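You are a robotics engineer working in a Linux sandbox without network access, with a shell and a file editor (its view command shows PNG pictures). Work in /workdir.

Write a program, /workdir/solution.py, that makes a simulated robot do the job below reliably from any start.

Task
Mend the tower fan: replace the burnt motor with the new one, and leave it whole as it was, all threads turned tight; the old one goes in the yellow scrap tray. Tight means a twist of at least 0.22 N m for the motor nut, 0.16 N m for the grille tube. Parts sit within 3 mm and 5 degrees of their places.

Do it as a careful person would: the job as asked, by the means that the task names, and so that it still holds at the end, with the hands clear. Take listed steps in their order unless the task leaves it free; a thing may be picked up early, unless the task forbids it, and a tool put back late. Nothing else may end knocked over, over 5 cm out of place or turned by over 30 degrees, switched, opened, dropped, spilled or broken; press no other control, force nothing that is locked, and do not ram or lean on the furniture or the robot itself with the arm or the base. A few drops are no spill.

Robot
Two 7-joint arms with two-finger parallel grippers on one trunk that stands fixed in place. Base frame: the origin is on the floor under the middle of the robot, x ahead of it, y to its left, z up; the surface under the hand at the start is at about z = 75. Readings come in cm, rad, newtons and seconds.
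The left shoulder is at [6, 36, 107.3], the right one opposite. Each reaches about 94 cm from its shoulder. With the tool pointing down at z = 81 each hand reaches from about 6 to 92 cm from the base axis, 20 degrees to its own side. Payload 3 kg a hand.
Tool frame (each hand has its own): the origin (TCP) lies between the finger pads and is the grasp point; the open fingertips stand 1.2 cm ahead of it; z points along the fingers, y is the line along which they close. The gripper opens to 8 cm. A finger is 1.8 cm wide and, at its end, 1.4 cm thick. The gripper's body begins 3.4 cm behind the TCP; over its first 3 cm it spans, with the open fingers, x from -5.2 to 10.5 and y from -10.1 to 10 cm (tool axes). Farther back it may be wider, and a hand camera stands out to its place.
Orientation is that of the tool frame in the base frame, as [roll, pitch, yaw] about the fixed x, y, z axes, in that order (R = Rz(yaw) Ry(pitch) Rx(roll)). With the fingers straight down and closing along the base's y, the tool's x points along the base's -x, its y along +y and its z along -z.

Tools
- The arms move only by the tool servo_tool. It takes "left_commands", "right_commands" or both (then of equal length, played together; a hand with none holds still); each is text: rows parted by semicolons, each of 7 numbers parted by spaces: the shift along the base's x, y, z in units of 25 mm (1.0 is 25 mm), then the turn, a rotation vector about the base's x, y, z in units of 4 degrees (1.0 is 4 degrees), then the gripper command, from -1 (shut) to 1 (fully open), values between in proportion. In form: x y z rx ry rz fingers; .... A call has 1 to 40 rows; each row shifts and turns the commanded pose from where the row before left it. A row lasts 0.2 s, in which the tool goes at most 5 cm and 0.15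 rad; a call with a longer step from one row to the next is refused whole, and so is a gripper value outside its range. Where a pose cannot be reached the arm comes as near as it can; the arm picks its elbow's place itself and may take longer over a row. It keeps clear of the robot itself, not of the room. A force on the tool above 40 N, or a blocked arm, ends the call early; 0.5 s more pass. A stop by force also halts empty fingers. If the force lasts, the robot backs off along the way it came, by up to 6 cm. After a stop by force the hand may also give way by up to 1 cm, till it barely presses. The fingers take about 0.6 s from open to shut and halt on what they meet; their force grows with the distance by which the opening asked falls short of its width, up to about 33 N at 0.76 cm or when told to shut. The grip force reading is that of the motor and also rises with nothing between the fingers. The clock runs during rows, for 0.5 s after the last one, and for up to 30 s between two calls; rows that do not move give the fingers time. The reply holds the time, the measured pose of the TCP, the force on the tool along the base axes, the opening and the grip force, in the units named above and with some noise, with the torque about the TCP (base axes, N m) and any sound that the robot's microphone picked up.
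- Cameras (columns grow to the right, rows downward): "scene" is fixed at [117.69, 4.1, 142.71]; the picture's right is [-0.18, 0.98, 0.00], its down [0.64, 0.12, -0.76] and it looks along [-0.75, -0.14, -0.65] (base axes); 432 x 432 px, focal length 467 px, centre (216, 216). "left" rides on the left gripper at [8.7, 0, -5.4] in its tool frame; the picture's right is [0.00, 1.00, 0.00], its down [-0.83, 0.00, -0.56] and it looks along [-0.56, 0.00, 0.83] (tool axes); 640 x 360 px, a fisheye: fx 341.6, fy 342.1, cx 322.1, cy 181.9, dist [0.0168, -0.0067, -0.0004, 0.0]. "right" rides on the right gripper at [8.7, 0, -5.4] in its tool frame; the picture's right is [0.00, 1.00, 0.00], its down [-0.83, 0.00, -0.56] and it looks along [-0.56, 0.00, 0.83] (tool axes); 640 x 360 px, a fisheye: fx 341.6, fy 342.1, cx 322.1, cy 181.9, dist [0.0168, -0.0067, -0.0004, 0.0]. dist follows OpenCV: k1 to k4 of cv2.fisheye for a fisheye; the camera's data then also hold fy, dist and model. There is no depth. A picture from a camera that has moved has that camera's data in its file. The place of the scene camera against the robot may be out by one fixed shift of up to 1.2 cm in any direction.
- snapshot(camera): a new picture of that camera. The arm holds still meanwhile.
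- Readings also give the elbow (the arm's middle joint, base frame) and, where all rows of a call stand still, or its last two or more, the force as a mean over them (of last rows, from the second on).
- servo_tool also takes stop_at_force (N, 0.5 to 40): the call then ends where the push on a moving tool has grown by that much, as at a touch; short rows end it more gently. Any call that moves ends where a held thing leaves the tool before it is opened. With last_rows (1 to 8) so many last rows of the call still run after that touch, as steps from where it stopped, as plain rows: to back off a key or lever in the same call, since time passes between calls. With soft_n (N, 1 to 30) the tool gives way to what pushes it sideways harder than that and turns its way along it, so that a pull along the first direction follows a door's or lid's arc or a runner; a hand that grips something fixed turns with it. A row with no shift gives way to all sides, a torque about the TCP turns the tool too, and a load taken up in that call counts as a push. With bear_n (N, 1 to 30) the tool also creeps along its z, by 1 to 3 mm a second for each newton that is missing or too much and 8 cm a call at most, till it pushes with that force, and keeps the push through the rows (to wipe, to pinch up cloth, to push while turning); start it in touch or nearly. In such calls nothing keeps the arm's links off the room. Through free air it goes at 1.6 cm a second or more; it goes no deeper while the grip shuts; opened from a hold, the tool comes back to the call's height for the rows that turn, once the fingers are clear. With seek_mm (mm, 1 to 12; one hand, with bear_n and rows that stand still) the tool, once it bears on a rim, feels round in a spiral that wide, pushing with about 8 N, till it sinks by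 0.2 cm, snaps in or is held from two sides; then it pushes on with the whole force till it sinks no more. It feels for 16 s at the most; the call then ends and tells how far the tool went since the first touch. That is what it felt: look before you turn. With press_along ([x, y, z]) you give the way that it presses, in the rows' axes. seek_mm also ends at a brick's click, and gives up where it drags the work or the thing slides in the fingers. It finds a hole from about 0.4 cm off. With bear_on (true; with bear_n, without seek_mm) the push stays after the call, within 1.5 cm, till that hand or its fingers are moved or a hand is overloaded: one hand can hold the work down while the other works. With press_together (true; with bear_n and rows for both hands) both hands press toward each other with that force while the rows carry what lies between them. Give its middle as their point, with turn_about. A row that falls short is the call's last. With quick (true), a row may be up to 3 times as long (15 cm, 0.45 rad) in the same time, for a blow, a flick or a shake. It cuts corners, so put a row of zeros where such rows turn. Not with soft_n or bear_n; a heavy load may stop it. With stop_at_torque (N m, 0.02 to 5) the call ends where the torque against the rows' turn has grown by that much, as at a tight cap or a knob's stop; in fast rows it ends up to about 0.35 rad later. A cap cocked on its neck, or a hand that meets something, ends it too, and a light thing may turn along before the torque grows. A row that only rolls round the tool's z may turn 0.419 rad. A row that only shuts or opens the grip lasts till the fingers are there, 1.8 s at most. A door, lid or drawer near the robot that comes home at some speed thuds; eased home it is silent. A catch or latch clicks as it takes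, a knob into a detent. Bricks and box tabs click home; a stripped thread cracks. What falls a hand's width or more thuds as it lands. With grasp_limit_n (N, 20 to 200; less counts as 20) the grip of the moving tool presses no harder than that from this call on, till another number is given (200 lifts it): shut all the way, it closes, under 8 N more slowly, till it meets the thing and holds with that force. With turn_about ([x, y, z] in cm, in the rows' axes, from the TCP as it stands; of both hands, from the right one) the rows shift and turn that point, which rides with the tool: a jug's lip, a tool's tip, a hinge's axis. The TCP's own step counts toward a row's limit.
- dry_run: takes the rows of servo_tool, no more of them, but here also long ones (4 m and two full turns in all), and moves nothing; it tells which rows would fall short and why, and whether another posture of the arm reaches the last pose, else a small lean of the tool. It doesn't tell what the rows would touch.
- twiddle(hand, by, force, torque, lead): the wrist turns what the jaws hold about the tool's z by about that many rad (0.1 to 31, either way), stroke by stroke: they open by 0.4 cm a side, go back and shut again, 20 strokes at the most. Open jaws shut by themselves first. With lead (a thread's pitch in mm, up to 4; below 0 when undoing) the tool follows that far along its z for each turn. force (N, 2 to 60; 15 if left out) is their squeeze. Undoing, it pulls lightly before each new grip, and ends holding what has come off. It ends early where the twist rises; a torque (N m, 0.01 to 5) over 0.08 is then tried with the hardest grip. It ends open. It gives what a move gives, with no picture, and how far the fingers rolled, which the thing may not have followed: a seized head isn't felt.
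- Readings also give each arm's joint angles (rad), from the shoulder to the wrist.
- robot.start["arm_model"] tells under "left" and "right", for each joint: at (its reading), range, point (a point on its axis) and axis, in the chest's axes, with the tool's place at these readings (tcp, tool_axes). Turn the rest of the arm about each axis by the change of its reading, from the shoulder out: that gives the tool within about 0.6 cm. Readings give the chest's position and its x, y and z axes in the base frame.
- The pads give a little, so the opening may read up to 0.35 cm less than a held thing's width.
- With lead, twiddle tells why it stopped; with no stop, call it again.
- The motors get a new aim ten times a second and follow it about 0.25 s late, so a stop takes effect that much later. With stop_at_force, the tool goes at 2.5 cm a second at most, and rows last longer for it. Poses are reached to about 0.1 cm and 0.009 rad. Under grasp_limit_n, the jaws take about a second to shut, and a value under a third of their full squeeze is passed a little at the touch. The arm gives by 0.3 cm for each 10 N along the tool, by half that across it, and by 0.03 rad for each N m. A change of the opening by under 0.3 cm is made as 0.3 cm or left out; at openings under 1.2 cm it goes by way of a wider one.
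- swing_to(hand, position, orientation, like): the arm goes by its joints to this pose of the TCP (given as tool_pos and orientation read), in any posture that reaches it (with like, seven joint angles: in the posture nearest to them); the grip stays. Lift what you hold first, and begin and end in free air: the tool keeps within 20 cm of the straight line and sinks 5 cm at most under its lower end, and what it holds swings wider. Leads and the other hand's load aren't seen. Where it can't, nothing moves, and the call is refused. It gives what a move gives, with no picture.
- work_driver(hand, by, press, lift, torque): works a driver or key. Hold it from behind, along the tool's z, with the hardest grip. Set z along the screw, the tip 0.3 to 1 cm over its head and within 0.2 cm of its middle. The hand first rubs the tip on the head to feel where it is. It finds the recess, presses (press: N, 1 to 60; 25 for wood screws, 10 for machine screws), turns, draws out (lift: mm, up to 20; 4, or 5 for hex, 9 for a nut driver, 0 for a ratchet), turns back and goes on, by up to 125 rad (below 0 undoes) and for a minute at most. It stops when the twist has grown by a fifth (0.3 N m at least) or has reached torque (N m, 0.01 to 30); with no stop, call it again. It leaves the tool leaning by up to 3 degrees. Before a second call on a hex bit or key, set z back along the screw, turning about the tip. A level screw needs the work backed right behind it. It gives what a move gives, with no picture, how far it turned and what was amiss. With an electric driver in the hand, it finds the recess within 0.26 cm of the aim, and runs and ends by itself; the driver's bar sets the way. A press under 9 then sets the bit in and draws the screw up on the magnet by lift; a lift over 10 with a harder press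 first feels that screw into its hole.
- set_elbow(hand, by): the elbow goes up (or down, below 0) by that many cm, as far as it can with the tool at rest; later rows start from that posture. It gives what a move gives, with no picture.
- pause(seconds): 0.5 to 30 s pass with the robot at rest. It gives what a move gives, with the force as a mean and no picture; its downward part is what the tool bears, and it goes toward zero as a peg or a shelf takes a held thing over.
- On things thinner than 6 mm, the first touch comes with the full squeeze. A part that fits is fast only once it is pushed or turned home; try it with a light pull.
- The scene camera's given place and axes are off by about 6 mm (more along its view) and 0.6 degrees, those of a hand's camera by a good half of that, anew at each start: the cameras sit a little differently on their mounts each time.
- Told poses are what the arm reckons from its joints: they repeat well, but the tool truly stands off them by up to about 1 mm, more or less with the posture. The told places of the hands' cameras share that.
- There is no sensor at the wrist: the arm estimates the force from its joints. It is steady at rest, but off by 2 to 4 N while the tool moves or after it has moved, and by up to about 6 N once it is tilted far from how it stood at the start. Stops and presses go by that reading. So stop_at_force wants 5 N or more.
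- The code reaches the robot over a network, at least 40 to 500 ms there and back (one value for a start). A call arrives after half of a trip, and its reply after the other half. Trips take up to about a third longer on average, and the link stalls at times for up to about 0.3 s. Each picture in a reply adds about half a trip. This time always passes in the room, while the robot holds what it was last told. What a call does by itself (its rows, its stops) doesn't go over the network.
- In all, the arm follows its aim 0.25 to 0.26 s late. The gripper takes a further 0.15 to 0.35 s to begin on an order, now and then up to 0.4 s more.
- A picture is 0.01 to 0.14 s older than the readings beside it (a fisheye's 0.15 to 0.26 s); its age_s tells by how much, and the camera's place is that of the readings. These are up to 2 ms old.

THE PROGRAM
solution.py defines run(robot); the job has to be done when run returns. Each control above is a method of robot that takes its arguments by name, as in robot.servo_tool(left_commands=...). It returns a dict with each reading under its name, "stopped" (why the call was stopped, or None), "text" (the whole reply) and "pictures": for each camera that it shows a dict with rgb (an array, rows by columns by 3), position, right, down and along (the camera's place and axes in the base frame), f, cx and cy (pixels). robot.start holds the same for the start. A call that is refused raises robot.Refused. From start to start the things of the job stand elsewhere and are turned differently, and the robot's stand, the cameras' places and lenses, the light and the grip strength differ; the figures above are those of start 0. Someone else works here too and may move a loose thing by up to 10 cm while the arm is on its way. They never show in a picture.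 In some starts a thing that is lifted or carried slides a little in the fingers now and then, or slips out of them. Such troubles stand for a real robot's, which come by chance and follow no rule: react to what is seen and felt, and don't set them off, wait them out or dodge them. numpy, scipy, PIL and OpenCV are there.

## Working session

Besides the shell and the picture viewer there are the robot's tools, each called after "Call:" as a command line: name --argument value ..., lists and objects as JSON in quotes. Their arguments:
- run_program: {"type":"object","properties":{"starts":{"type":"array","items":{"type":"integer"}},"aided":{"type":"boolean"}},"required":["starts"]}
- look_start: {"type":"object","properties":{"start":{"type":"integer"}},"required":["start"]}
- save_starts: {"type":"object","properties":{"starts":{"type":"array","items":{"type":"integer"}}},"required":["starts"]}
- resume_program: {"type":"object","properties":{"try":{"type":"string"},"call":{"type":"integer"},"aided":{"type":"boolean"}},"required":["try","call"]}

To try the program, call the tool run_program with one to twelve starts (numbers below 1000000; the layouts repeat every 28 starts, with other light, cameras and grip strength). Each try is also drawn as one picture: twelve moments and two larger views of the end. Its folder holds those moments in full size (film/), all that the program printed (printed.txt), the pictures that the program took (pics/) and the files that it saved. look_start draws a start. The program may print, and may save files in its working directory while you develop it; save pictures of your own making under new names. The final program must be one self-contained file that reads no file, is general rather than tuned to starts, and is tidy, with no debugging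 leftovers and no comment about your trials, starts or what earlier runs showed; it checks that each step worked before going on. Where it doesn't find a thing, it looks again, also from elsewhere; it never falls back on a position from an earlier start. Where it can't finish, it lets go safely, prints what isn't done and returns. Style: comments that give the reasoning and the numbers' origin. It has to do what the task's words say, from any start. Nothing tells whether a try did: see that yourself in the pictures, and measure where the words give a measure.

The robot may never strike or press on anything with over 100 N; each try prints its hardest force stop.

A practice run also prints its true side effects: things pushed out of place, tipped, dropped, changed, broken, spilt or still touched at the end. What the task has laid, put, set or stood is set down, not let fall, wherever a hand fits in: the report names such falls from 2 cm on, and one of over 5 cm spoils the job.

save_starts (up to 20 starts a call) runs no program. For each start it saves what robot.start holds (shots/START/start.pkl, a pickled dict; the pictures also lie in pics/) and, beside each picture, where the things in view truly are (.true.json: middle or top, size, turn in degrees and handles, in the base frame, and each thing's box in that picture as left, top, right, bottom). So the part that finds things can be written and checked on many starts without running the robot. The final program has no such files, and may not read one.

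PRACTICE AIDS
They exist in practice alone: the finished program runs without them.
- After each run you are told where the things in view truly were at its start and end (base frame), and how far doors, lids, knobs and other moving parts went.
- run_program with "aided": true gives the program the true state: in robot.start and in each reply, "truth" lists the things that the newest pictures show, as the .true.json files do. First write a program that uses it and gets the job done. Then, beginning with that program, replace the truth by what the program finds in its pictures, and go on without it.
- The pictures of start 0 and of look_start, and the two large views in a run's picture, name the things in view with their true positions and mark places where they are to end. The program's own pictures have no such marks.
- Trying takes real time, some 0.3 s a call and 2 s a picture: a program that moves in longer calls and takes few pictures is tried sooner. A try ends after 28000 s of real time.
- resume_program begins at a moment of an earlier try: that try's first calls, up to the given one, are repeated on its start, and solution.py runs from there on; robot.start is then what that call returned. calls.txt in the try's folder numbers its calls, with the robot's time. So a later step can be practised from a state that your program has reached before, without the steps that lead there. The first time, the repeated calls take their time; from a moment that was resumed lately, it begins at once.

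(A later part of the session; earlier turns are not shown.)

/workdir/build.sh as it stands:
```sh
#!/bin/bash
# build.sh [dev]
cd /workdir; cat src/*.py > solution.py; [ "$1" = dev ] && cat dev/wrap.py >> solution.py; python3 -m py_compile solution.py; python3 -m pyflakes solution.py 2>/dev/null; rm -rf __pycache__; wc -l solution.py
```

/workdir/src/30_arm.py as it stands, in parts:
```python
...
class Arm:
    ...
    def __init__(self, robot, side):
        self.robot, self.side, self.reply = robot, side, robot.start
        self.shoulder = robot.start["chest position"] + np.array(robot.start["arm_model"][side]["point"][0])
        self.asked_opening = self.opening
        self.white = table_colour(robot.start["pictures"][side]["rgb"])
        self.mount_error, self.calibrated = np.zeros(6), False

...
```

```bash
cd /workdir && sed -i 's/self.asked_opening = self.opening$/self.asked_opening = min(self.opening, 8.0)/' src/30_arm.py && ./build.sh dev && cat v/ov.txt
```

```text
1519 solution.py
0 L [66.57, 15.66, 115.88] R [51.18, -37.1, 111.57] cam [117.69   4.1  142.71] 467.1 [-0.01, 0.0, 107.3]
     tower fan base [74.4, -12.4, 77.0] [10.4, 10.4, 4.0] 161.0 [75.0, 79.0]
     new motor [50.3, 11.0, 77.4] [2.4, 2.4, 4.8] 161.0 [75.0, 79.8]
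     blower drum [74.4, -12.4, 86.5] [4.1, 4.1, 10.3] 161.0 [81.4, 91.7]
     grille tube [74.4, -12.4, 84.2] [5.7, 5.7, 13.2] 161.0 [77.6, 90.8]
     top cap [74.4, -12.4, 91.5] [5.8, 5.8, 2.9] 161.0 [90.0, 92.9]
     yellow scrap tray [45.3, -7.2, 75.4] [13.8, 9.8] -153.0 None
     tower fan leaflet [61.6, -33.8, 88.3] [42.0, 19.3, 26.5] 173.0 [75.0, 101.5]
1 L [46.43, 24.53, 111.34] R [62.38, -27.34, 107.8] cam [ 74.69  86.67 106.09] 404.5 [-0.0, 0.01, 107.31]
     tower fan base [74.3, 4.8, 77.0] [10.4, 10.4, 4.0] -137.0 [75.0, 79.0]
     new motor [68.3, 20.1, 77.4] [2.4, 2.4, 4.8] -168.0 [75.0, 79.8]
     blower drum [74.3, 4.8, 86.5] [4.1, 4.1, 10.3] -137.0 [81.4, 91.7]
     grille tube [74.3, 4.8, 84.2] [5.7, 5.7, 13.2] -137.0 [77.6, 90.8]
     top cap [74.3, 4.8, 91.5] [5.8, 5.8, 2.9] -137.0 [90.0, 92.9]
     yellow scrap tray [54.6, 0.3, 76.7] [15.0, 11.0, 3.5] -122.0 [75.0, 78.5]
2 L [50.7, 29.24, 116.37] R [52.47, -20.22, 114.24] cam [ 67.66 -77.65 113.89] 412.8 [0.02, 0.01, 107.3]
     tower fan base [73.9, 12.1, 77.0] [10.4, 10.4, 4.0] -81.0 [75.0, 79.0]
     new motor [64.0, 0.3, 77.4] [2.4, 2.4, 4.8] 99.0 [75.0, 79.8]
     blower drum [73.9, 12.1, 86.5] [4.1, 4.1, 10.3] -81.0 [81.4, 91.7]
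     grille tube [73.9, 12.1, 84.2] [5.7, 5.7, 13.2] -81.0 [77.6, 90.8]
     top cap [73.9, 12.1, 91.5] [5.8, 5.8, 2.9] -81.0 [90.0, 92.9]
     yellow scrap tray [80.3, -10.0, 75.4] [13.8, 9.8] -64.0 None
3 L [53.35, 30.31, 113.13] R [54.65, -20.14, 110.4] cam [ 10.54  -5.31 150.96] 422.1 [-0.0, -0.01, 107.3]
     tower fan base [77.0, 13.6, 77.0] [10.4, 10.4, 4.0] -151.0 [75.0, 79.0]
     new motor [63.4, 12.8, 77.4] [2.4, 2.4, 4.8] 68.0 [75.0, 79.8]
     blower drum [77.0, 13.6, 86.5] [4.1, 4.1, 10.3] -151.0 [81.4, 91.7]
     grille tube [77.0, 13.6, 84.2] [5.7, 5.7, 13.2] -151.0 [77.6, 90.8]
     top cap [77.0, 13.6, 91.5] [5.8, 5.8, 2.9] -151.0 [90.0, 92.9]
     yellow scrap tray [59.5, -8.2, 76.7] [15.0, 11.0, 3.5] -170.0 [75.0, 78.5]
4 L [48.35, 29.27, 111.7] R [65.16, -11.94, 109.15] cam [ 82.4   92.52 106.92] 448.9 [0.02, 0.01, 107.29]
     tower fan base [73.5, 18.3, 77.0] [10.4, 10.4, 4.0] -117.0 [75.0, 79.0]
     new motor [65.1, 27.5, 77.4] [2.4, 2.4, 4.8] 106.0 [75.0, 79.8]
     blower drum [73.5, 18.3, 86.5] [4.1, 4.1, 10.3] -117.0 [81.4, 91.7]
     grille tube [73.5, 18.3, 84.2] [5.7, 5.7, 13.2] -117.0 [77.6, 90.8]
     top cap [73.5, 18.3, 91.5] [5.8, 5.8, 2.9] -117.0 [90.0, 92.9]
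     yellow scrap tray [66.0, -9.6, 76.7] [15.0, 11.0, 3.5] -107.0 [75.0, 78.5]
5 L [49.59, 34.85, 115.1] R [63.69, -22.67, 108.09] cam [ 20.75 -63.9  109.13] 464.1 [0.0, 0.01, 107.31]
     tower fan base [77.6, 14.5, 77.0] [10.4, 10.4, 4.0] -130.0 [75.0, 79.0]
     new motor [68.7, 3.0, 77.4] [2.4, 2.4, 4.8] 144.0 [75.0, 79.8]
     blower drum [77.6, 14.5, 86.5] [4.1, 4.1, 10.3] -130.0 [81.4, 91.7]
     grille tube [77.6, 14.5, 84.2] [5.7, 5.7, 13.2] -130.0 [77.6, 90.8]
     top cap [77.6, 14.5, 91.5] [5.8, 5.8, 2.9] -130.0 [90.0, 92.9]
     yellow scrap tray [78.2, -18.7, 76.7] [15.0, 11.0, 3.5] 116.0 [75.0, 78.5]
6 L [59.2, 31.18, 118.3] R [64.87, -20.59, 117.52] cam [  47.89 -108.78  117.51] 593.5 [0.01, -0.01, 107.29]
     tower fan base [75.0, 11.3, 77.0] [10.4, 10.4, 4.0] -54.0 [75.0, 79.0]
     new motor [61.0, -18.0, 77.4] [2.4, 2.4, 4.8] -4.0 [75.0, 79.8]
     blower drum [75.0, 11.3, 86.5] [4.1, 4.1, 10.3] -54.0 [81.4, 91.7]
     grille tube [75.0, 11.3, 84.2] [5.7, 5.7, 13.2] -54.0 [77.6, 90.8]
     top cap [75.0, 11.3, 91.5] [5.8, 5.8, 2.9] -54.0 [90.0, 92.9]
     yellow scrap tray [73.8, -11.4, 76.7] [15.0, 11.0, 3.5] 49.0 [75.0, 78.5]
7 L [60.37, 28.92, 116.43] R [62.47, -12.46, 114.18] cam [  47.51 -141.68  128.91] 593.5 [0.0, 0.01, 107.31]
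     tower fan base [76.5, 12.2, 77.0] [10.4, 10.4, 4.0] -33.0 [75.0, 79.0]
     new motor [85.0, 1.5, 77.4] [2.4, 2.4, 4.8] 45.0 [75.0, 79.8]
     blower drum [76.5, 12.2, 86.5] [4.1, 4.1, 10.3] -33.0 [81.4, 91.7]
     grille tube [76.5, 12.2, 84.2] [5.7, 5.7, 13.2] -33.0 [77.6, 90.8]
     top cap [76.5, 12.2, 91.5] [5.8, 5.8, 2.9] -33.0 [90.0, 92.9]
     yellow scrap tray [77.6, -12.9, 76.7] [15.0, 11.0, 3.5] -110.0 [75.0, 78.5]
8 L [43.97, 27.47, 112.58] R [61.88, -21.49, 116.13] cam [ 20.41 -72.31 109.09] 479.0 [-0.02, -0.01, 107.31]
     tower fan base [79.2, 10.0, 77.0] [10.4, 10.4, 4.0] -129.0 [75.0, 79.0]
     new motor [62.0, -7.7, 77.4] [2.4, 2.4, 4.8] -3.0 [75.0, 79.8]
     blower drum [79.2, 10.0, 86.5] [4.1, 4.1, 10.3] -129.0 [81.4, 91.7]
     grille tube [79.2, 10.0, 84.2] [5.7, 5.7, 13.2] -129.0 [77.6, 90.8]
     top cap [79.2, 10.0, 91.5] [5.8, 5.8, 2.9] -129.0 [90.0, 92.9]
     yellow scrap tray [82.2, -25.3, 75.4] [13.8, 9.8] -81.0 None
9 L [63.82, 26.6, 111.76] R [67.24, -18.48, 117.36] cam [  5.95 -89.52 125.86] 593.5 [-0.01, -0.01, 107.31]
     tower fan base [79.2, 10.6, 77.0] [10.4, 10.4, 4.0] -96.0 [75.0, 79.0]
     new motor [78.3, -5.4, 77.4] [2.4, 2.4, 4.8] -17.0 [75.0, 79.8]
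     blower drum [79.2, 10.6, 86.5] [4.1, 4.1, 10.3] -96.0 [81.4, 91.7]
     grille tube [79.2, 10.6, 84.2] [5.7, 5.7, 13.2] -96.0 [77.6, 90.8]
     top cap [79.2, 10.6, 91.5] [5.8, 5.8, 2.9] -96.0 [90.0, 92.9]
     yellow scrap tray [79.8, -19.7, 76.7] [15.0, 11.0, 3.5] -121.0 [75.0, 78.5]
10 L [54.6, 36.83, 115.65] R [57.81, -14.31, 108.84] cam [ 20.98 -90.36 122.96] 593.5 [-0.02, -0.0, 107.28]
     tower fan base [66.3, 15.4, 77.0] [10.4, 10.4, 4.0] -149.0 [75.0, 79.0]
     new motor [88.3, 5.5, 77.4] [2.4, 2.4, 4.8] -74.0 [75.0, 79.8]
     blower drum [66.3, 15.4, 86.5] [4.1, 4.1, 10.3] -149.0 [81.4, 91.7]
     grille tube [66.3, 15.4, 84.2] [5.7, 5.7, 13.2] -149.0 [77.6, 90.8]
     top cap [66.3, 15.4, 91.5] [5.8, 5.8, 2.9] -149.0 [90.0, 92.9]
     yellow scrap tray [77.4, -6.9, 76.7] [15.0, 11.0, 3.5] -46.0 [75.0, 78.5]
11 L [62.33, 22.91, 114.27] R [51.11, -23.57, 112.85] cam [  28.16 -145.85  132.81] 593.5 [-0.0, -0.01, 107.28]
     tower fan base [72.9, 6.4, 77.0] [10.4, 10.4, 4.0] -121.0 [75.0, 79.0]
     new motor [60.0, -0.1, 77.4] [2.4, 2.4, 4.8] 125.0 [75.0, 79.8]
     blower drum [72.9, 6.4, 86.5] [4.1, 4.1, 10.3] -121.0 [81.4, 91.7]
     grille tube [72.9, 6.4, 84.2] [5.7, 5.7, 13.2] -121.0 [77.6, 90.8]
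     top cap [72.9, 6.4, 91.5] [5.8, 5.8, 2.9] -121.0 [90.0, 92.9]
     yellow scrap tray [68.3, -12.5, 76.7] [15.0, 11.0, 3.5] -102.0 [75.0, 78.5]
12 L [53.72, 28.56, 108.42] R [54.84, -21.81, 113.76] cam [ 87.72  84.98 114.43] 415.2 [0.0, 0.0, 107.29]
     tower fan base [74.6, 8.4, 77.0] [10.4, 10.4, 4.0] -57.0 [75.0, 79.0]
     new motor [64.9, 13.6, 77.4] [2.4, 2.4, 4.8] -34.0 [75.0, 79.8]
     blower drum [74.6, 8.4, 86.5] [4.1, 4.1, 10.3] -57.0 [81.4, 91.7]
     grille tube [74.6, 8.4, 84.2] [5.7, 5.7, 13.2] -57.0 [77.6, 90.8]
     top cap [74.6, 8.4, 91.5] [5.8, 5.8, 2.9] -57.0 [90.0, 92.9]
     yellow scrap tray [54.7, -5.3, 76.7] [15.0, 11.0, 3.5] -142.0 [75.0, 78.5]
13 L [54.17, 40.89, 116.65] R [53.26, -15.98, 111.45] cam [ 17.74 -94.29 119.45] 593.5 [0.01, 0.0, 107.32]
     tower fan base [66.1, 15.8, 77.0] [10.4, 10.4, 4.0] -137.0 [75.0, 79.0]
     new motor [76.4, 27.1, 77.4] [2.4, 2.4, 4.8] -55.0 [75.0, 79.8]
     blower drum [66.1, 15.8, 86.5] [4.1, 4.1, 10.3] -137.0 [81.4, 91.7]
     grille tube [66.1, 15.8, 84.2] [5.7, 5.7, 13.2] -137.0 [77.6, 90.8]
     top cap [66.1, 15.8, 91.5] [5.8, 5.8, 2.9] -137.0 [90.0, 92.9]
     yellow scrap tray [75.4, -4.5, 76.7] [15.0, 11.0, 3.5] -129.0 [75.0, 78.5]
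14 L [60.38, 13.73, 109.31] R [46.49, -31.52, 113.5] cam [ -6.6   -0.97 151.25] 211.9 [0.0, 0.01, 107.3]
     tower fan base [62.5, -15.6, 77.0] [10.4, 10.4, 4.0] 170.0 [75.0, 79.0]
     new motor [52.1, -12.0, 77.4] [2.4, 2.4, 4.8] 75.0 [75.0, 79.8]
     blower drum [62.5, -15.6, 86.5] [4.1, 4.1, 10.3] 170.0 [81.4, 91.7]
     grille tube [62.5, -15.6, 84.2] [5.7, 5.7, 13.2] 170.0 [77.6, 90.8]
     top cap [62.5, -15.6, 91.5] [5.8, 5.8, 2.9] 170.0 [90.0, 92.9]
     yellow scrap tray [54.8, 3.7, 76.7] [15.0, 11.0, 3.5] -102.0 [75.0, 78.5]
     tower fan leaflet [67.0, -36.7, 88.3] [42.0, 19.3, 26.5] 169.0 [75.0, 101.5]
15 L [58.8, 12.45, 116.61] R [50.99, -37.87, 116.61] cam [ -7.05   0.34 150.38] 168.2 [-0.02, -0.01, 107.3]
     tower fan base [75.0, -14.1, 77.0] [10.4, 10.4, 4.0] -120.0 [75.0, 79.0]
     new motor [59.6, -3.0, 77.4] [2.4, 2.4, 4.8] -131.0 [75.0, 79.8]
     blower drum [75.0, -14.1, 86.5] [4.1, 4.1, 10.3] -120.0 [81.4, 91.7]
     grille tube [75.0, -14.1, 84.2] [5.7, 5.7, 13.2] -120.0 [77.6, 90.8]
     top cap [75.0, -14.1, 91.5] [5.8, 5.8, 2.9] -120.0 [90.0, 92.9]
     yellow scrap tray [46.5, -12.4, 75.4] [13.8, 9.8] -163.0 None
     tower fan leaflet [73.2, -40.3, 88.3] [42.0, 19.3, 26.5] 178.0 [75.0, 101.5]
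16 L [52.71, 15.86, 115.86] R [51.76, -27.43, 111.23] cam [ 51.57 -63.06 149.77] 548.5 [-0.01, 0.03, 107.31]
     tower fan base [78.0, -2.5, 77.0] [10.4, 10.4, 4.0] -122.0 [75.0, 79.0]
     new motor [77.2, 9.4, 77.4] [2.4, 2.4, 4.8] 179.0 [75.0, 79.8]
     blower drum [78.0, -2.5, 86.5] [4.1, 4.1, 10.3] -122.0 [81.4, 91.7]
     grille tube [78.0, -2.5, 84.2] [5.7, 5.7, 13.2] -122.0 [77.6, 90.8]
     top cap [78.0, -2.5, 91.5] [5.8, 5.8, 2.9] -122.0 [90.0, 92.9]
     yellow scrap tray [71.9, -23.9, 76.7] [15.0, 11.0, 3.5] -72.0 [75.0, 78.5]
17 L [48.52, 36.1, 117.97] R [55.66, -15.96, 110.66] cam [ 27.5  -97.14 126.74] 593.5 [0.01, -0.0, 107.3]
     tower fan base [78.9, 16.0, 77.0] [10.4, 10.4, 4.0] -57.0 [75.0, 79.0]
     new motor [69.3, -3.7, 77.4] [2.4, 2.4, 4.8] 57.0 [75.0, 79.8]
     blower drum [78.9, 16.0, 86.5] [4.1, 4.1, 10.3] -57.0 [81.4, 91.7]
     grille tube [78.9, 16.0, 84.2] [5.7, 5.7, 13.2] -57.0 [77.6, 90.8]
     top cap [78.9, 16.0, 91.5] [5.8, 5.8, 2.9] -57.0 [90.0, 92.9]
     yellow scrap tray [86.6, -7.3, 75.4] [13.8, 9.8] 88.0 None
18 L [55.97, 35.49, 108.27] R [60.06, -15.76, 110.6] cam [  63.2  -241.15  176.44] 593.5 [0.01, -0.01, 107.31]
     tower fan base [73.7, 17.0, 77.0] [10.4, 10.4, 4.0] -120.0 [75.0, 79.0]
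     new motor [64.3, 3.9, 77.4] [2.4, 2.4, 4.8] -88.0 [75.0, 79.8]
     blower drum [73.7, 17.0, 86.5] [4.1, 4.1, 10.3] -120.0 [81.4, 91.7]
     grille tube [73.7, 17.0, 84.2] [5.7, 5.7, 13.2] -120.0 [77.6, 90.8]
     top cap [73.7, 17.0, 91.5] [5.8, 5.8, 2.9] -120.0 [90.0, 92.9]
     yellow scrap tray [78.7, -1.5, 76.7] [15.0, 11.0, 3.5] -119.0 [75.0, 78.5]
19 L [55.49, 26.72, 117.58] R [58.87, -22.44, 113.36] cam [   4.57 -185.08  156.27] 593.5 [0.01, -0.0, 107.29]
     tower fan base [70.1, 6.5, 77.0] [10.4, 10.4, 4.0] -76.0 [75.0, 79.0]
     new motor [68.8, -5.5, 77.4] [2.4, 2.4, 4.8] 50.0 [75.0, 79.8]
     blower drum [70.1, 6.5, 86.5] [4.1, 4.1, 10.3] -76.0 [81.4, 91.7]
     grille tube [70.1, 6.5, 84.2] [5.7, 5.7, 13.2] -76.0 [77.6, 90.8]
     top cap [70.1, 6.5, 91.5] [5.8, 5.8, 2.9] -76.0 [90.0, 92.9]
     yellow scrap tray [75.8, -18.3, 76.7] [15.0, 11.0, 3.5] -73.0 [75.0, 78.5]
20 L [45.66, 31.05, 112.67] R [63.84, -10.21, 112.11] cam [ 17.37 -43.45 117.13] 468.1 [0.0, 0.01, 107.3]
     tower fan base [82.5, 29.3, 77.0] [10.4, 10.4, 4.0] -5.0 [75.0, 79.0]
     new motor [75.5, 14.1, 77.4] [2.4, 2.4, 4.8] -64.0 [75.0, 79.8]
     blower drum [82.5, 29.3, 86.5] [4.1, 4.1, 10.3] -5.0 [81.4, 91.7]
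     grille tube [82.5, 29.3, 84.2] [5.7, 5.7, 13.2] -5.0 [77.6, 90.8]
     top cap [82.5, 29.3, 91.5] [5.8, 5.8, 2.9] -5.0 [90.0, 92.9]
     yellow scrap tray [81.6, -4.1, 76.7] [15.0, 11.0, 3.5] -101.0 [75.0, 78.5]
21 L [48.79, 21.26, 116.08] R [53.15, -15.42, 111.53] cam [ 50.75 -77.36 107.01] 541.9 [-0.0, -0.01, 107.31]
     tower fan base [75.6, 5.7, 77.0] [10.4, 10.4, 4.0] -139.0 [75.0, 79.0]
     new motor [62.8, -11.2, 77.4] [2.4, 2.4, 4.8] 63.0 [75.0, 79.8]
     blower drum [75.6, 5.7, 86.5] [4.1, 4.1, 10.3] -139.0 [81.4, 91.7]
     grille tube [75.6, 5.7, 84.2] [5.7, 5.7, 13.2] -139.0 [77.6, 90.8]
     top cap [75.6, 5.7, 91.5] [5.8, 5.8, 2.9] -139.0 [90.0, 92.9]
     yellow scrap tray [74.4, -15.1, 76.7] [15.0, 11.0, 3.5] -88.0 [75.0, 78.5]
22 L [49.53, 18.08, 109.05] R [44.93, -28.96, 112.3] cam [ -9.18  81.6  127.73] 593.5 [0.0, -0.0, 107.3]
     tower fan base [77.8, -13.0, 77.0] [10.4, 10.4, 4.0] -123.0 [75.0, 79.0]
     new motor [46.0, 6.7, 77.4] [2.4, 2.4, 4.8] -112.0 [75.0, 79.8]
     blower drum [77.8, -13.0, 86.5] [4.1, 4.1, 10.3] -123.0 [81.4, 91.7]
     grille tube [77.8, -13.0, 84.2] [5.7, 5.7, 13.2] -123.0 [77.6, 90.8]
     top cap [77.8, -13.0, 91.5] [5.8, 5.8, 2.9] -123.0 [90.0, 92.9]
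     yellow scrap tray [60.2, 2.2, 76.7] [15.0, 11.0, 3.5] -117.0 [75.0, 78.5]
     tower fan leaflet [72.9, -41.1, 88.3] [42.0, 19.3, 26.5] 178.0 [75.0, 101.5]
23 L [54.0, 35.3, 109.38] R [66.13, -12.57, 115.91] cam [ -6.57  -0.2  151.2 ] 214.9 [0.01, 0.0, 107.31]
     tower fan base [76.4, 15.3, 77.0] [10.4, 10.4, 4.0] -30.0 [75.0, 79.0]
     new motor [88.9, 8.4, 77.4] [2.4, 2.4, 4.8] -36.0 [75.0, 79.8]
     blower drum [76.4, 15.3, 86.5] [4.1, 4.1, 10.3] -30.0 [81.4, 91.7]
     grille tube [76.4, 15.3, 84.2] [5.7, 5.7, 13.2] -30.0 [77.6, 90.8]
     top cap [76.4, 15.3, 91.5] [5.8, 5.8, 2.9] -30.0 [90.0, 92.9]
     yellow scrap tray [82.8, -8.6, 76.7] [15.0, 11.0, 3.5] -82.0 [75.0, 78.5]
24 L [54.4, 42.42, 110.67] R [51.64, -11.48, 116.14] cam [  9.37 -84.02 117.86] 593.5 [-0.01, 0.01, 107.32]
     tower fan base [78.9, 27.6, 77.0] [10.4, 10.4, 4.0] -159.0 [75.0, 79.0]
     new motor [65.8, 7.2, 77.4] [2.4, 2.4, 4.8] 14.0 [75.0, 79.8]
     blower drum [78.8, 27.6, 86.5] [4.1, 4.1, 10.3] -159.0 [81.4, 91.7]
     grille tube [78.9, 27.6, 84.2] [5.7, 5.7, 13.2] -159.0 [77.6, 90.8]
     top cap [78.9, 27.6, 91.5] [5.8, 5.8, 2.9] -159.0 [90.0, 92.9]
     yellow scrap tray [75.7, -9.1, 75.4] [13.8, 9.8] -111.0 None
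25 L [57.01, 25.77, 115.17] R [64.84, -25.89, 113.57] cam [-46.34   9.36 123.54] 593.5 [0.01, 0.01, 107.31]
     tower fan base [70.6, 11.0, 77.0] [10.4, 10.4, 4.0] -162.0 [75.0, 79.0]
     new motor [55.8, 8.1, 77.4] [2.4, 2.4, 4.8] 84.0 [75.0, 79.8]
     blower drum [70.6, 11.0, 86.5] [4.1, 4.1, 10.3] -162.0 [81.4, 91.7]
     grille tube [70.6, 11.0, 84.2] [5.7, 5.7, 13.2] -162.0 [77.6, 90.8]
     top cap [70.6, 11.0, 91.5] [5.8, 5.8, 2.9] -162.0 [90.0, 92.9]
     yellow scrap tray [60.8, -11.0, 76.7] [15.0, 11.0, 3.5] -144.0 [75.0, 78.5]
26 L [54.1, 38.42, 117.77] R [61.88, -3.93, 117.17] cam [ 45.49 -60.58 109.1 ] 504.0 [-0.0, -0.02, 107.3]
     tower fan base [73.2, 24.9, 77.0] [10.4, 10.4, 4.0] -33.0 [75.0, 79.0]
     new motor [84.0, 16.1, 77.4] [2.4, 2.4, 4.8] 167.0 [75.0, 79.8]
     blower drum [73.2, 24.9, 86.5] [4.1, 4.1, 10.3] -33.0 [81.4, 91.7]
     grille tube [73.2, 24.9, 84.2] [5.7, 5.7, 13.2] -33.0 [77.6, 90.8]
     top cap [73.2, 24.9, 91.5] [5.8, 5.8, 2.9] -33.0 [90.0, 92.9]
     yellow scrap tray [76.8, -1.5, 76.7] [15.0, 11.0, 3.5] -114.0 [75.0, 78.5]
27 L [46.74, 24.31, 113.78] R [62.37, -25.53, 107.73] cam [ 88.25  83.15 176.05] 593.5 [0.0, 0.0, 107.29]
     tower fan base [73.2, 9.6, 77.0] [10.4, 10.4, 4.0] -147.0 [75.0, 79.0]
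     new motor [63.5, 23.6, 77.4] [2.4, 2.4, 4.8] 55.0 [75.0, 79.8]
     blower drum [73.2, 9.6, 86.5] [4.1, 4.1, 10.3] -147.0 [81.4, 91.7]
     grille tube [73.2, 9.6, 84.2] [5.7, 5.7, 13.2] -147.0 [77.6, 90.8]
     top cap [73.2, 9.6, 91.5] [5.8, 5.8, 2.9] -147.0 [90.0, 92.9]
     yellow scrap tray [54.9, -4.7, 76.7] [15.0, 11.0, 3.5] -151.0 [75.0, 78.5]
     tower fan leaflet [88.1, -4.7, 88.3] [42.0, 19.3, 26.5] -135.0 [75.0, 101.5]
28 L [64.95, 20.97, 112.08] R [53.56, -27.09, 117.16] cam [130.42  22.69 108.75] 474.6 [0.01, -0.01, 107.33]
     tower fan base [74.4, -12.4, 77.0] [10.4, 10.4, 4.0] 161.0 [75.0, 79.0]
     new motor [50.3, 11.0, 77.4] [2.4, 2.4, 4.8] 161.0 [75.0, 79.8]
     blower drum [74.4, -12.4, 86.5] [4.1, 4.1, 10.3] 161.0 [81.4, 91.7]
     grille tube [74.4, -12.4, 84.2] [5.7, 5.7, 13.2] 161.0 [77.6, 90.8]
     top cap [74.4, -12.4, 91.5] [5.8, 5.8, 2.9] 161.0 [90.0, 92.9]
     yellow scrap tray [45.3, -7.2, 75.4] [13.8, 9.8] -153.0 None
     tower fan leaflet [61.6, -33.8, 88.3] [42.0, 19.3, 26.5] 173.0 [75.0, 101.5]
29 L [52.19, 19.63, 109.57] R [64.85, -24.16, 108.96] cam [ 14.9    1.28 154.76] 523.4 [0.0, -0.01, 107.29]
     tower fan base [74.3, 4.8, 77.0] [10.4, 10.4, 4.0] -137.0 [75.0, 79.0]
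     new motor [68.3, 20.1, 77.4] [2.4, 2.4, 4.8] -168.0 [75.0, 79.8]
     blower drum [74.3, 4.8, 86.5] [4.1, 4.1, 10.3] -137.0 [81.4, 91.7]
     grille tube [74.3, 4.8, 84.2] [5.7, 5.7, 13.2] -137.0 [77.6, 90.8]
     top cap [74.3, 4.8, 91.5] [5.8, 5.8, 2.9] -137.0 [90.0, 92.9]
     yellow scrap tray [54.6, 0.3, 76.7] [15.0, 11.0, 3.5] -122.0 [75.0, 78.5]
     tower fan leaflet [98.9, -9.5, 88.3] [42.0, 19.3, 26.5] -128.0 [75.0, 101.5]
```

Call:
run_program --starts '[2]' --aided true

```text
start 2: the program ran to its end; ended at 294 s after 144 calls; force stops 0; side effects: none; picture: runs/023_start2/film.png
truly, at the start (base frame, cm): tower fan base middle [73.9, 12.1, 77.0], turned -81.0 degrees; new motor middle [64.0, 0.3, 77.4], turned 99.0 degrees; blower drum middle [73.9, 12.1, 86.5], turned -81.0 degrees; grille tube middle [73.9, 12.1, 84.2], turned -81.0 degrees; top cap middle [73.9, 12.1, 91.5], turned -81.0 degrees; yellow scrap tray top [80.3, -10.0, 75.4], turned -64.0 degrees
truly, at the end (base frame, cm): tower fan base middle [74.0, 12.5, 77.0], turned -78.0 degrees; new motor middle [64.0, 0.3, 77.4], turned 99.0 degrees; blower drum middle [74.0, 12.5, 86.5], turned -78.0 degrees; bearing plate middle [74.0, 12.6, 91.9], turned 6.0 degrees; grille tube middle [74.0, 12.5, 84.8], turned 6.0 degrees; top cap middle [74.0, 12.5, 92.2], turned 7.0 degrees; yellow scrap tray top [80.3, -10.0, 75.4], turned -64.0 degrees
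ille tube change [-0.55  0.03  1.46] -4.6deg e0.73 c0.76 fit err[ 0.21 -0.12  0.32] tilt0 yaw6.0 nominal err[-0.16 -0.02  1.61] tilt0 yaw6.0
again: the grille tube slid in the fingers
   #130 270s l n7 d[ 0.    0.   -1.35] t0 -> [73.76 12.43 91.47] y-19.1 l-12.2 F[-0.1 -0.6 -2.1] T[-0.22 -0.03 -0.19] w5.68 stop_at_force=6 stopped in row 7 (left hand): the force on the tool changed by as much as was asked; the commanded pose now li
   #131 271s l n1 d[0. 0. 0.] t0 -> [73.78 12.41 91.58] y-19.1 l-12.2 F[ 1.  -0.8 -0.3] T[-0.25  0.06 -0.26] w7.39 
   #132 273s l n6 d[0.   0.   4.42] t0 -> [73.81 12.44 96.01] y-19.1 l-12.2 F[-0.7 -0.3  0. ] T[-0.08 -0.24 -0.11] w7.39 
   #133 274s l n1 d[0. 0. 0.] t0 -> [73.81 12.44 96.  ] y-19.1 l-12.2 F[-0.8 -0.4 -0.1] T[-0.07 -0.25 -0.11] w7.39 
   #134 276s l n3 d[-0.07  0.05  0.  ] t-0 -> [73.72 12.48 96.  ] y-19.1 l-12.1 F[ 1.6 -0.1 -0.4] T[-0.04  0.04 -0.21] w7.39 
   #135 look 
      sight base [73.73 12.47 75.  ] e0.94 c0.99 err[-0.17 -0.03  0.  ] tilt0 yaw-78.0
      sight grille tube [73.78 12.47 78.31] e0.89 c0.85 err[-0.12 -0.03  0.11] tilt0 yaw6.0
   #136 277s l n3 d[ 0.06 -0.01  0.  ] t-0 -> [73.72 12.48 95.99] y-19.1 l-12.1 F[ 1.6 -0.2 -0.5] T[-0.04  0.04 -0.2 ] w7.39 
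   #137 280s l n11 d[ 0.06 -0.01 -4.96] t0 -> [73.85 12.47 90.97] y-19.1 l-12.1 F[-0.4 -1.5  1.5] T[-0.04 -0.13 -0.15] w7.39 stop_at_force=8 
   #138 282s l n1 d[0. 0. 0.] t0 -> [73.84 12.46 91.01] y-19.2 l-12.1 F[ 0.  -3.3  0.9] T[-0.15 -0.01 -0.18] w5.68 
   #139 284s l n7 d[0.  0.  1.6] t0 -> [73.84 12.5  92.57] y-19.2 l-12.1 F[ 0.1  0.5 -1.2] T[-0.11  0.06 -0.23] w5.68 stop_at_force=15 
   #140 look 
      held grille tube change [-0.13 -0.02  2.07] -2.0deg e0.74 c0.75 fit err[ 0.07 -0.02 -0.42] tilt0 yaw6.0 nominal err[-0.26  0.12  1.57] tilt0 yaw6.0
again: the grille tube slid in the fingers
Not done: bringing the grille tube to the table, and all that follows it (the grille tube slid in the fingers).
   #141 286s l n4 d[ 0.    0.   -0.58] t0 -> [73.87 12.49 92.08] y-19.2 l-12.1 F[ 0.7 -1.6 -0.7] T[ 0.05  0.08 -0.09] w5.68 stop_at_force=6 
   #142 288s l n1 d[0. 0. 0.] t0 -> [73.87 12.49 92.08] y-19.2 l-12.1 F[ 0.6 -1.5 -0.6] T[ 0.04  0.07 -0.09] w7.50 
   #143 290s l n6 d[0.   0.   3.92] t0 -> [73.92 12.5  95.96] y-19.2 l-12.1 F[-0.1 -1.  -2.3] T[-0.07  0.01 -0.15] w7.50 
   #144 294s l n19 d[-31.9   17.39  18.34] t10 -> [ 41.96  29.88 114.28] y-9.9 l0.1 F[-0.2 -0.7 -0.3] T[ 0.   -0.03 -0.12] w7.50 
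REAL 824 s, cpu 8 s, calls 144, pics 20
```

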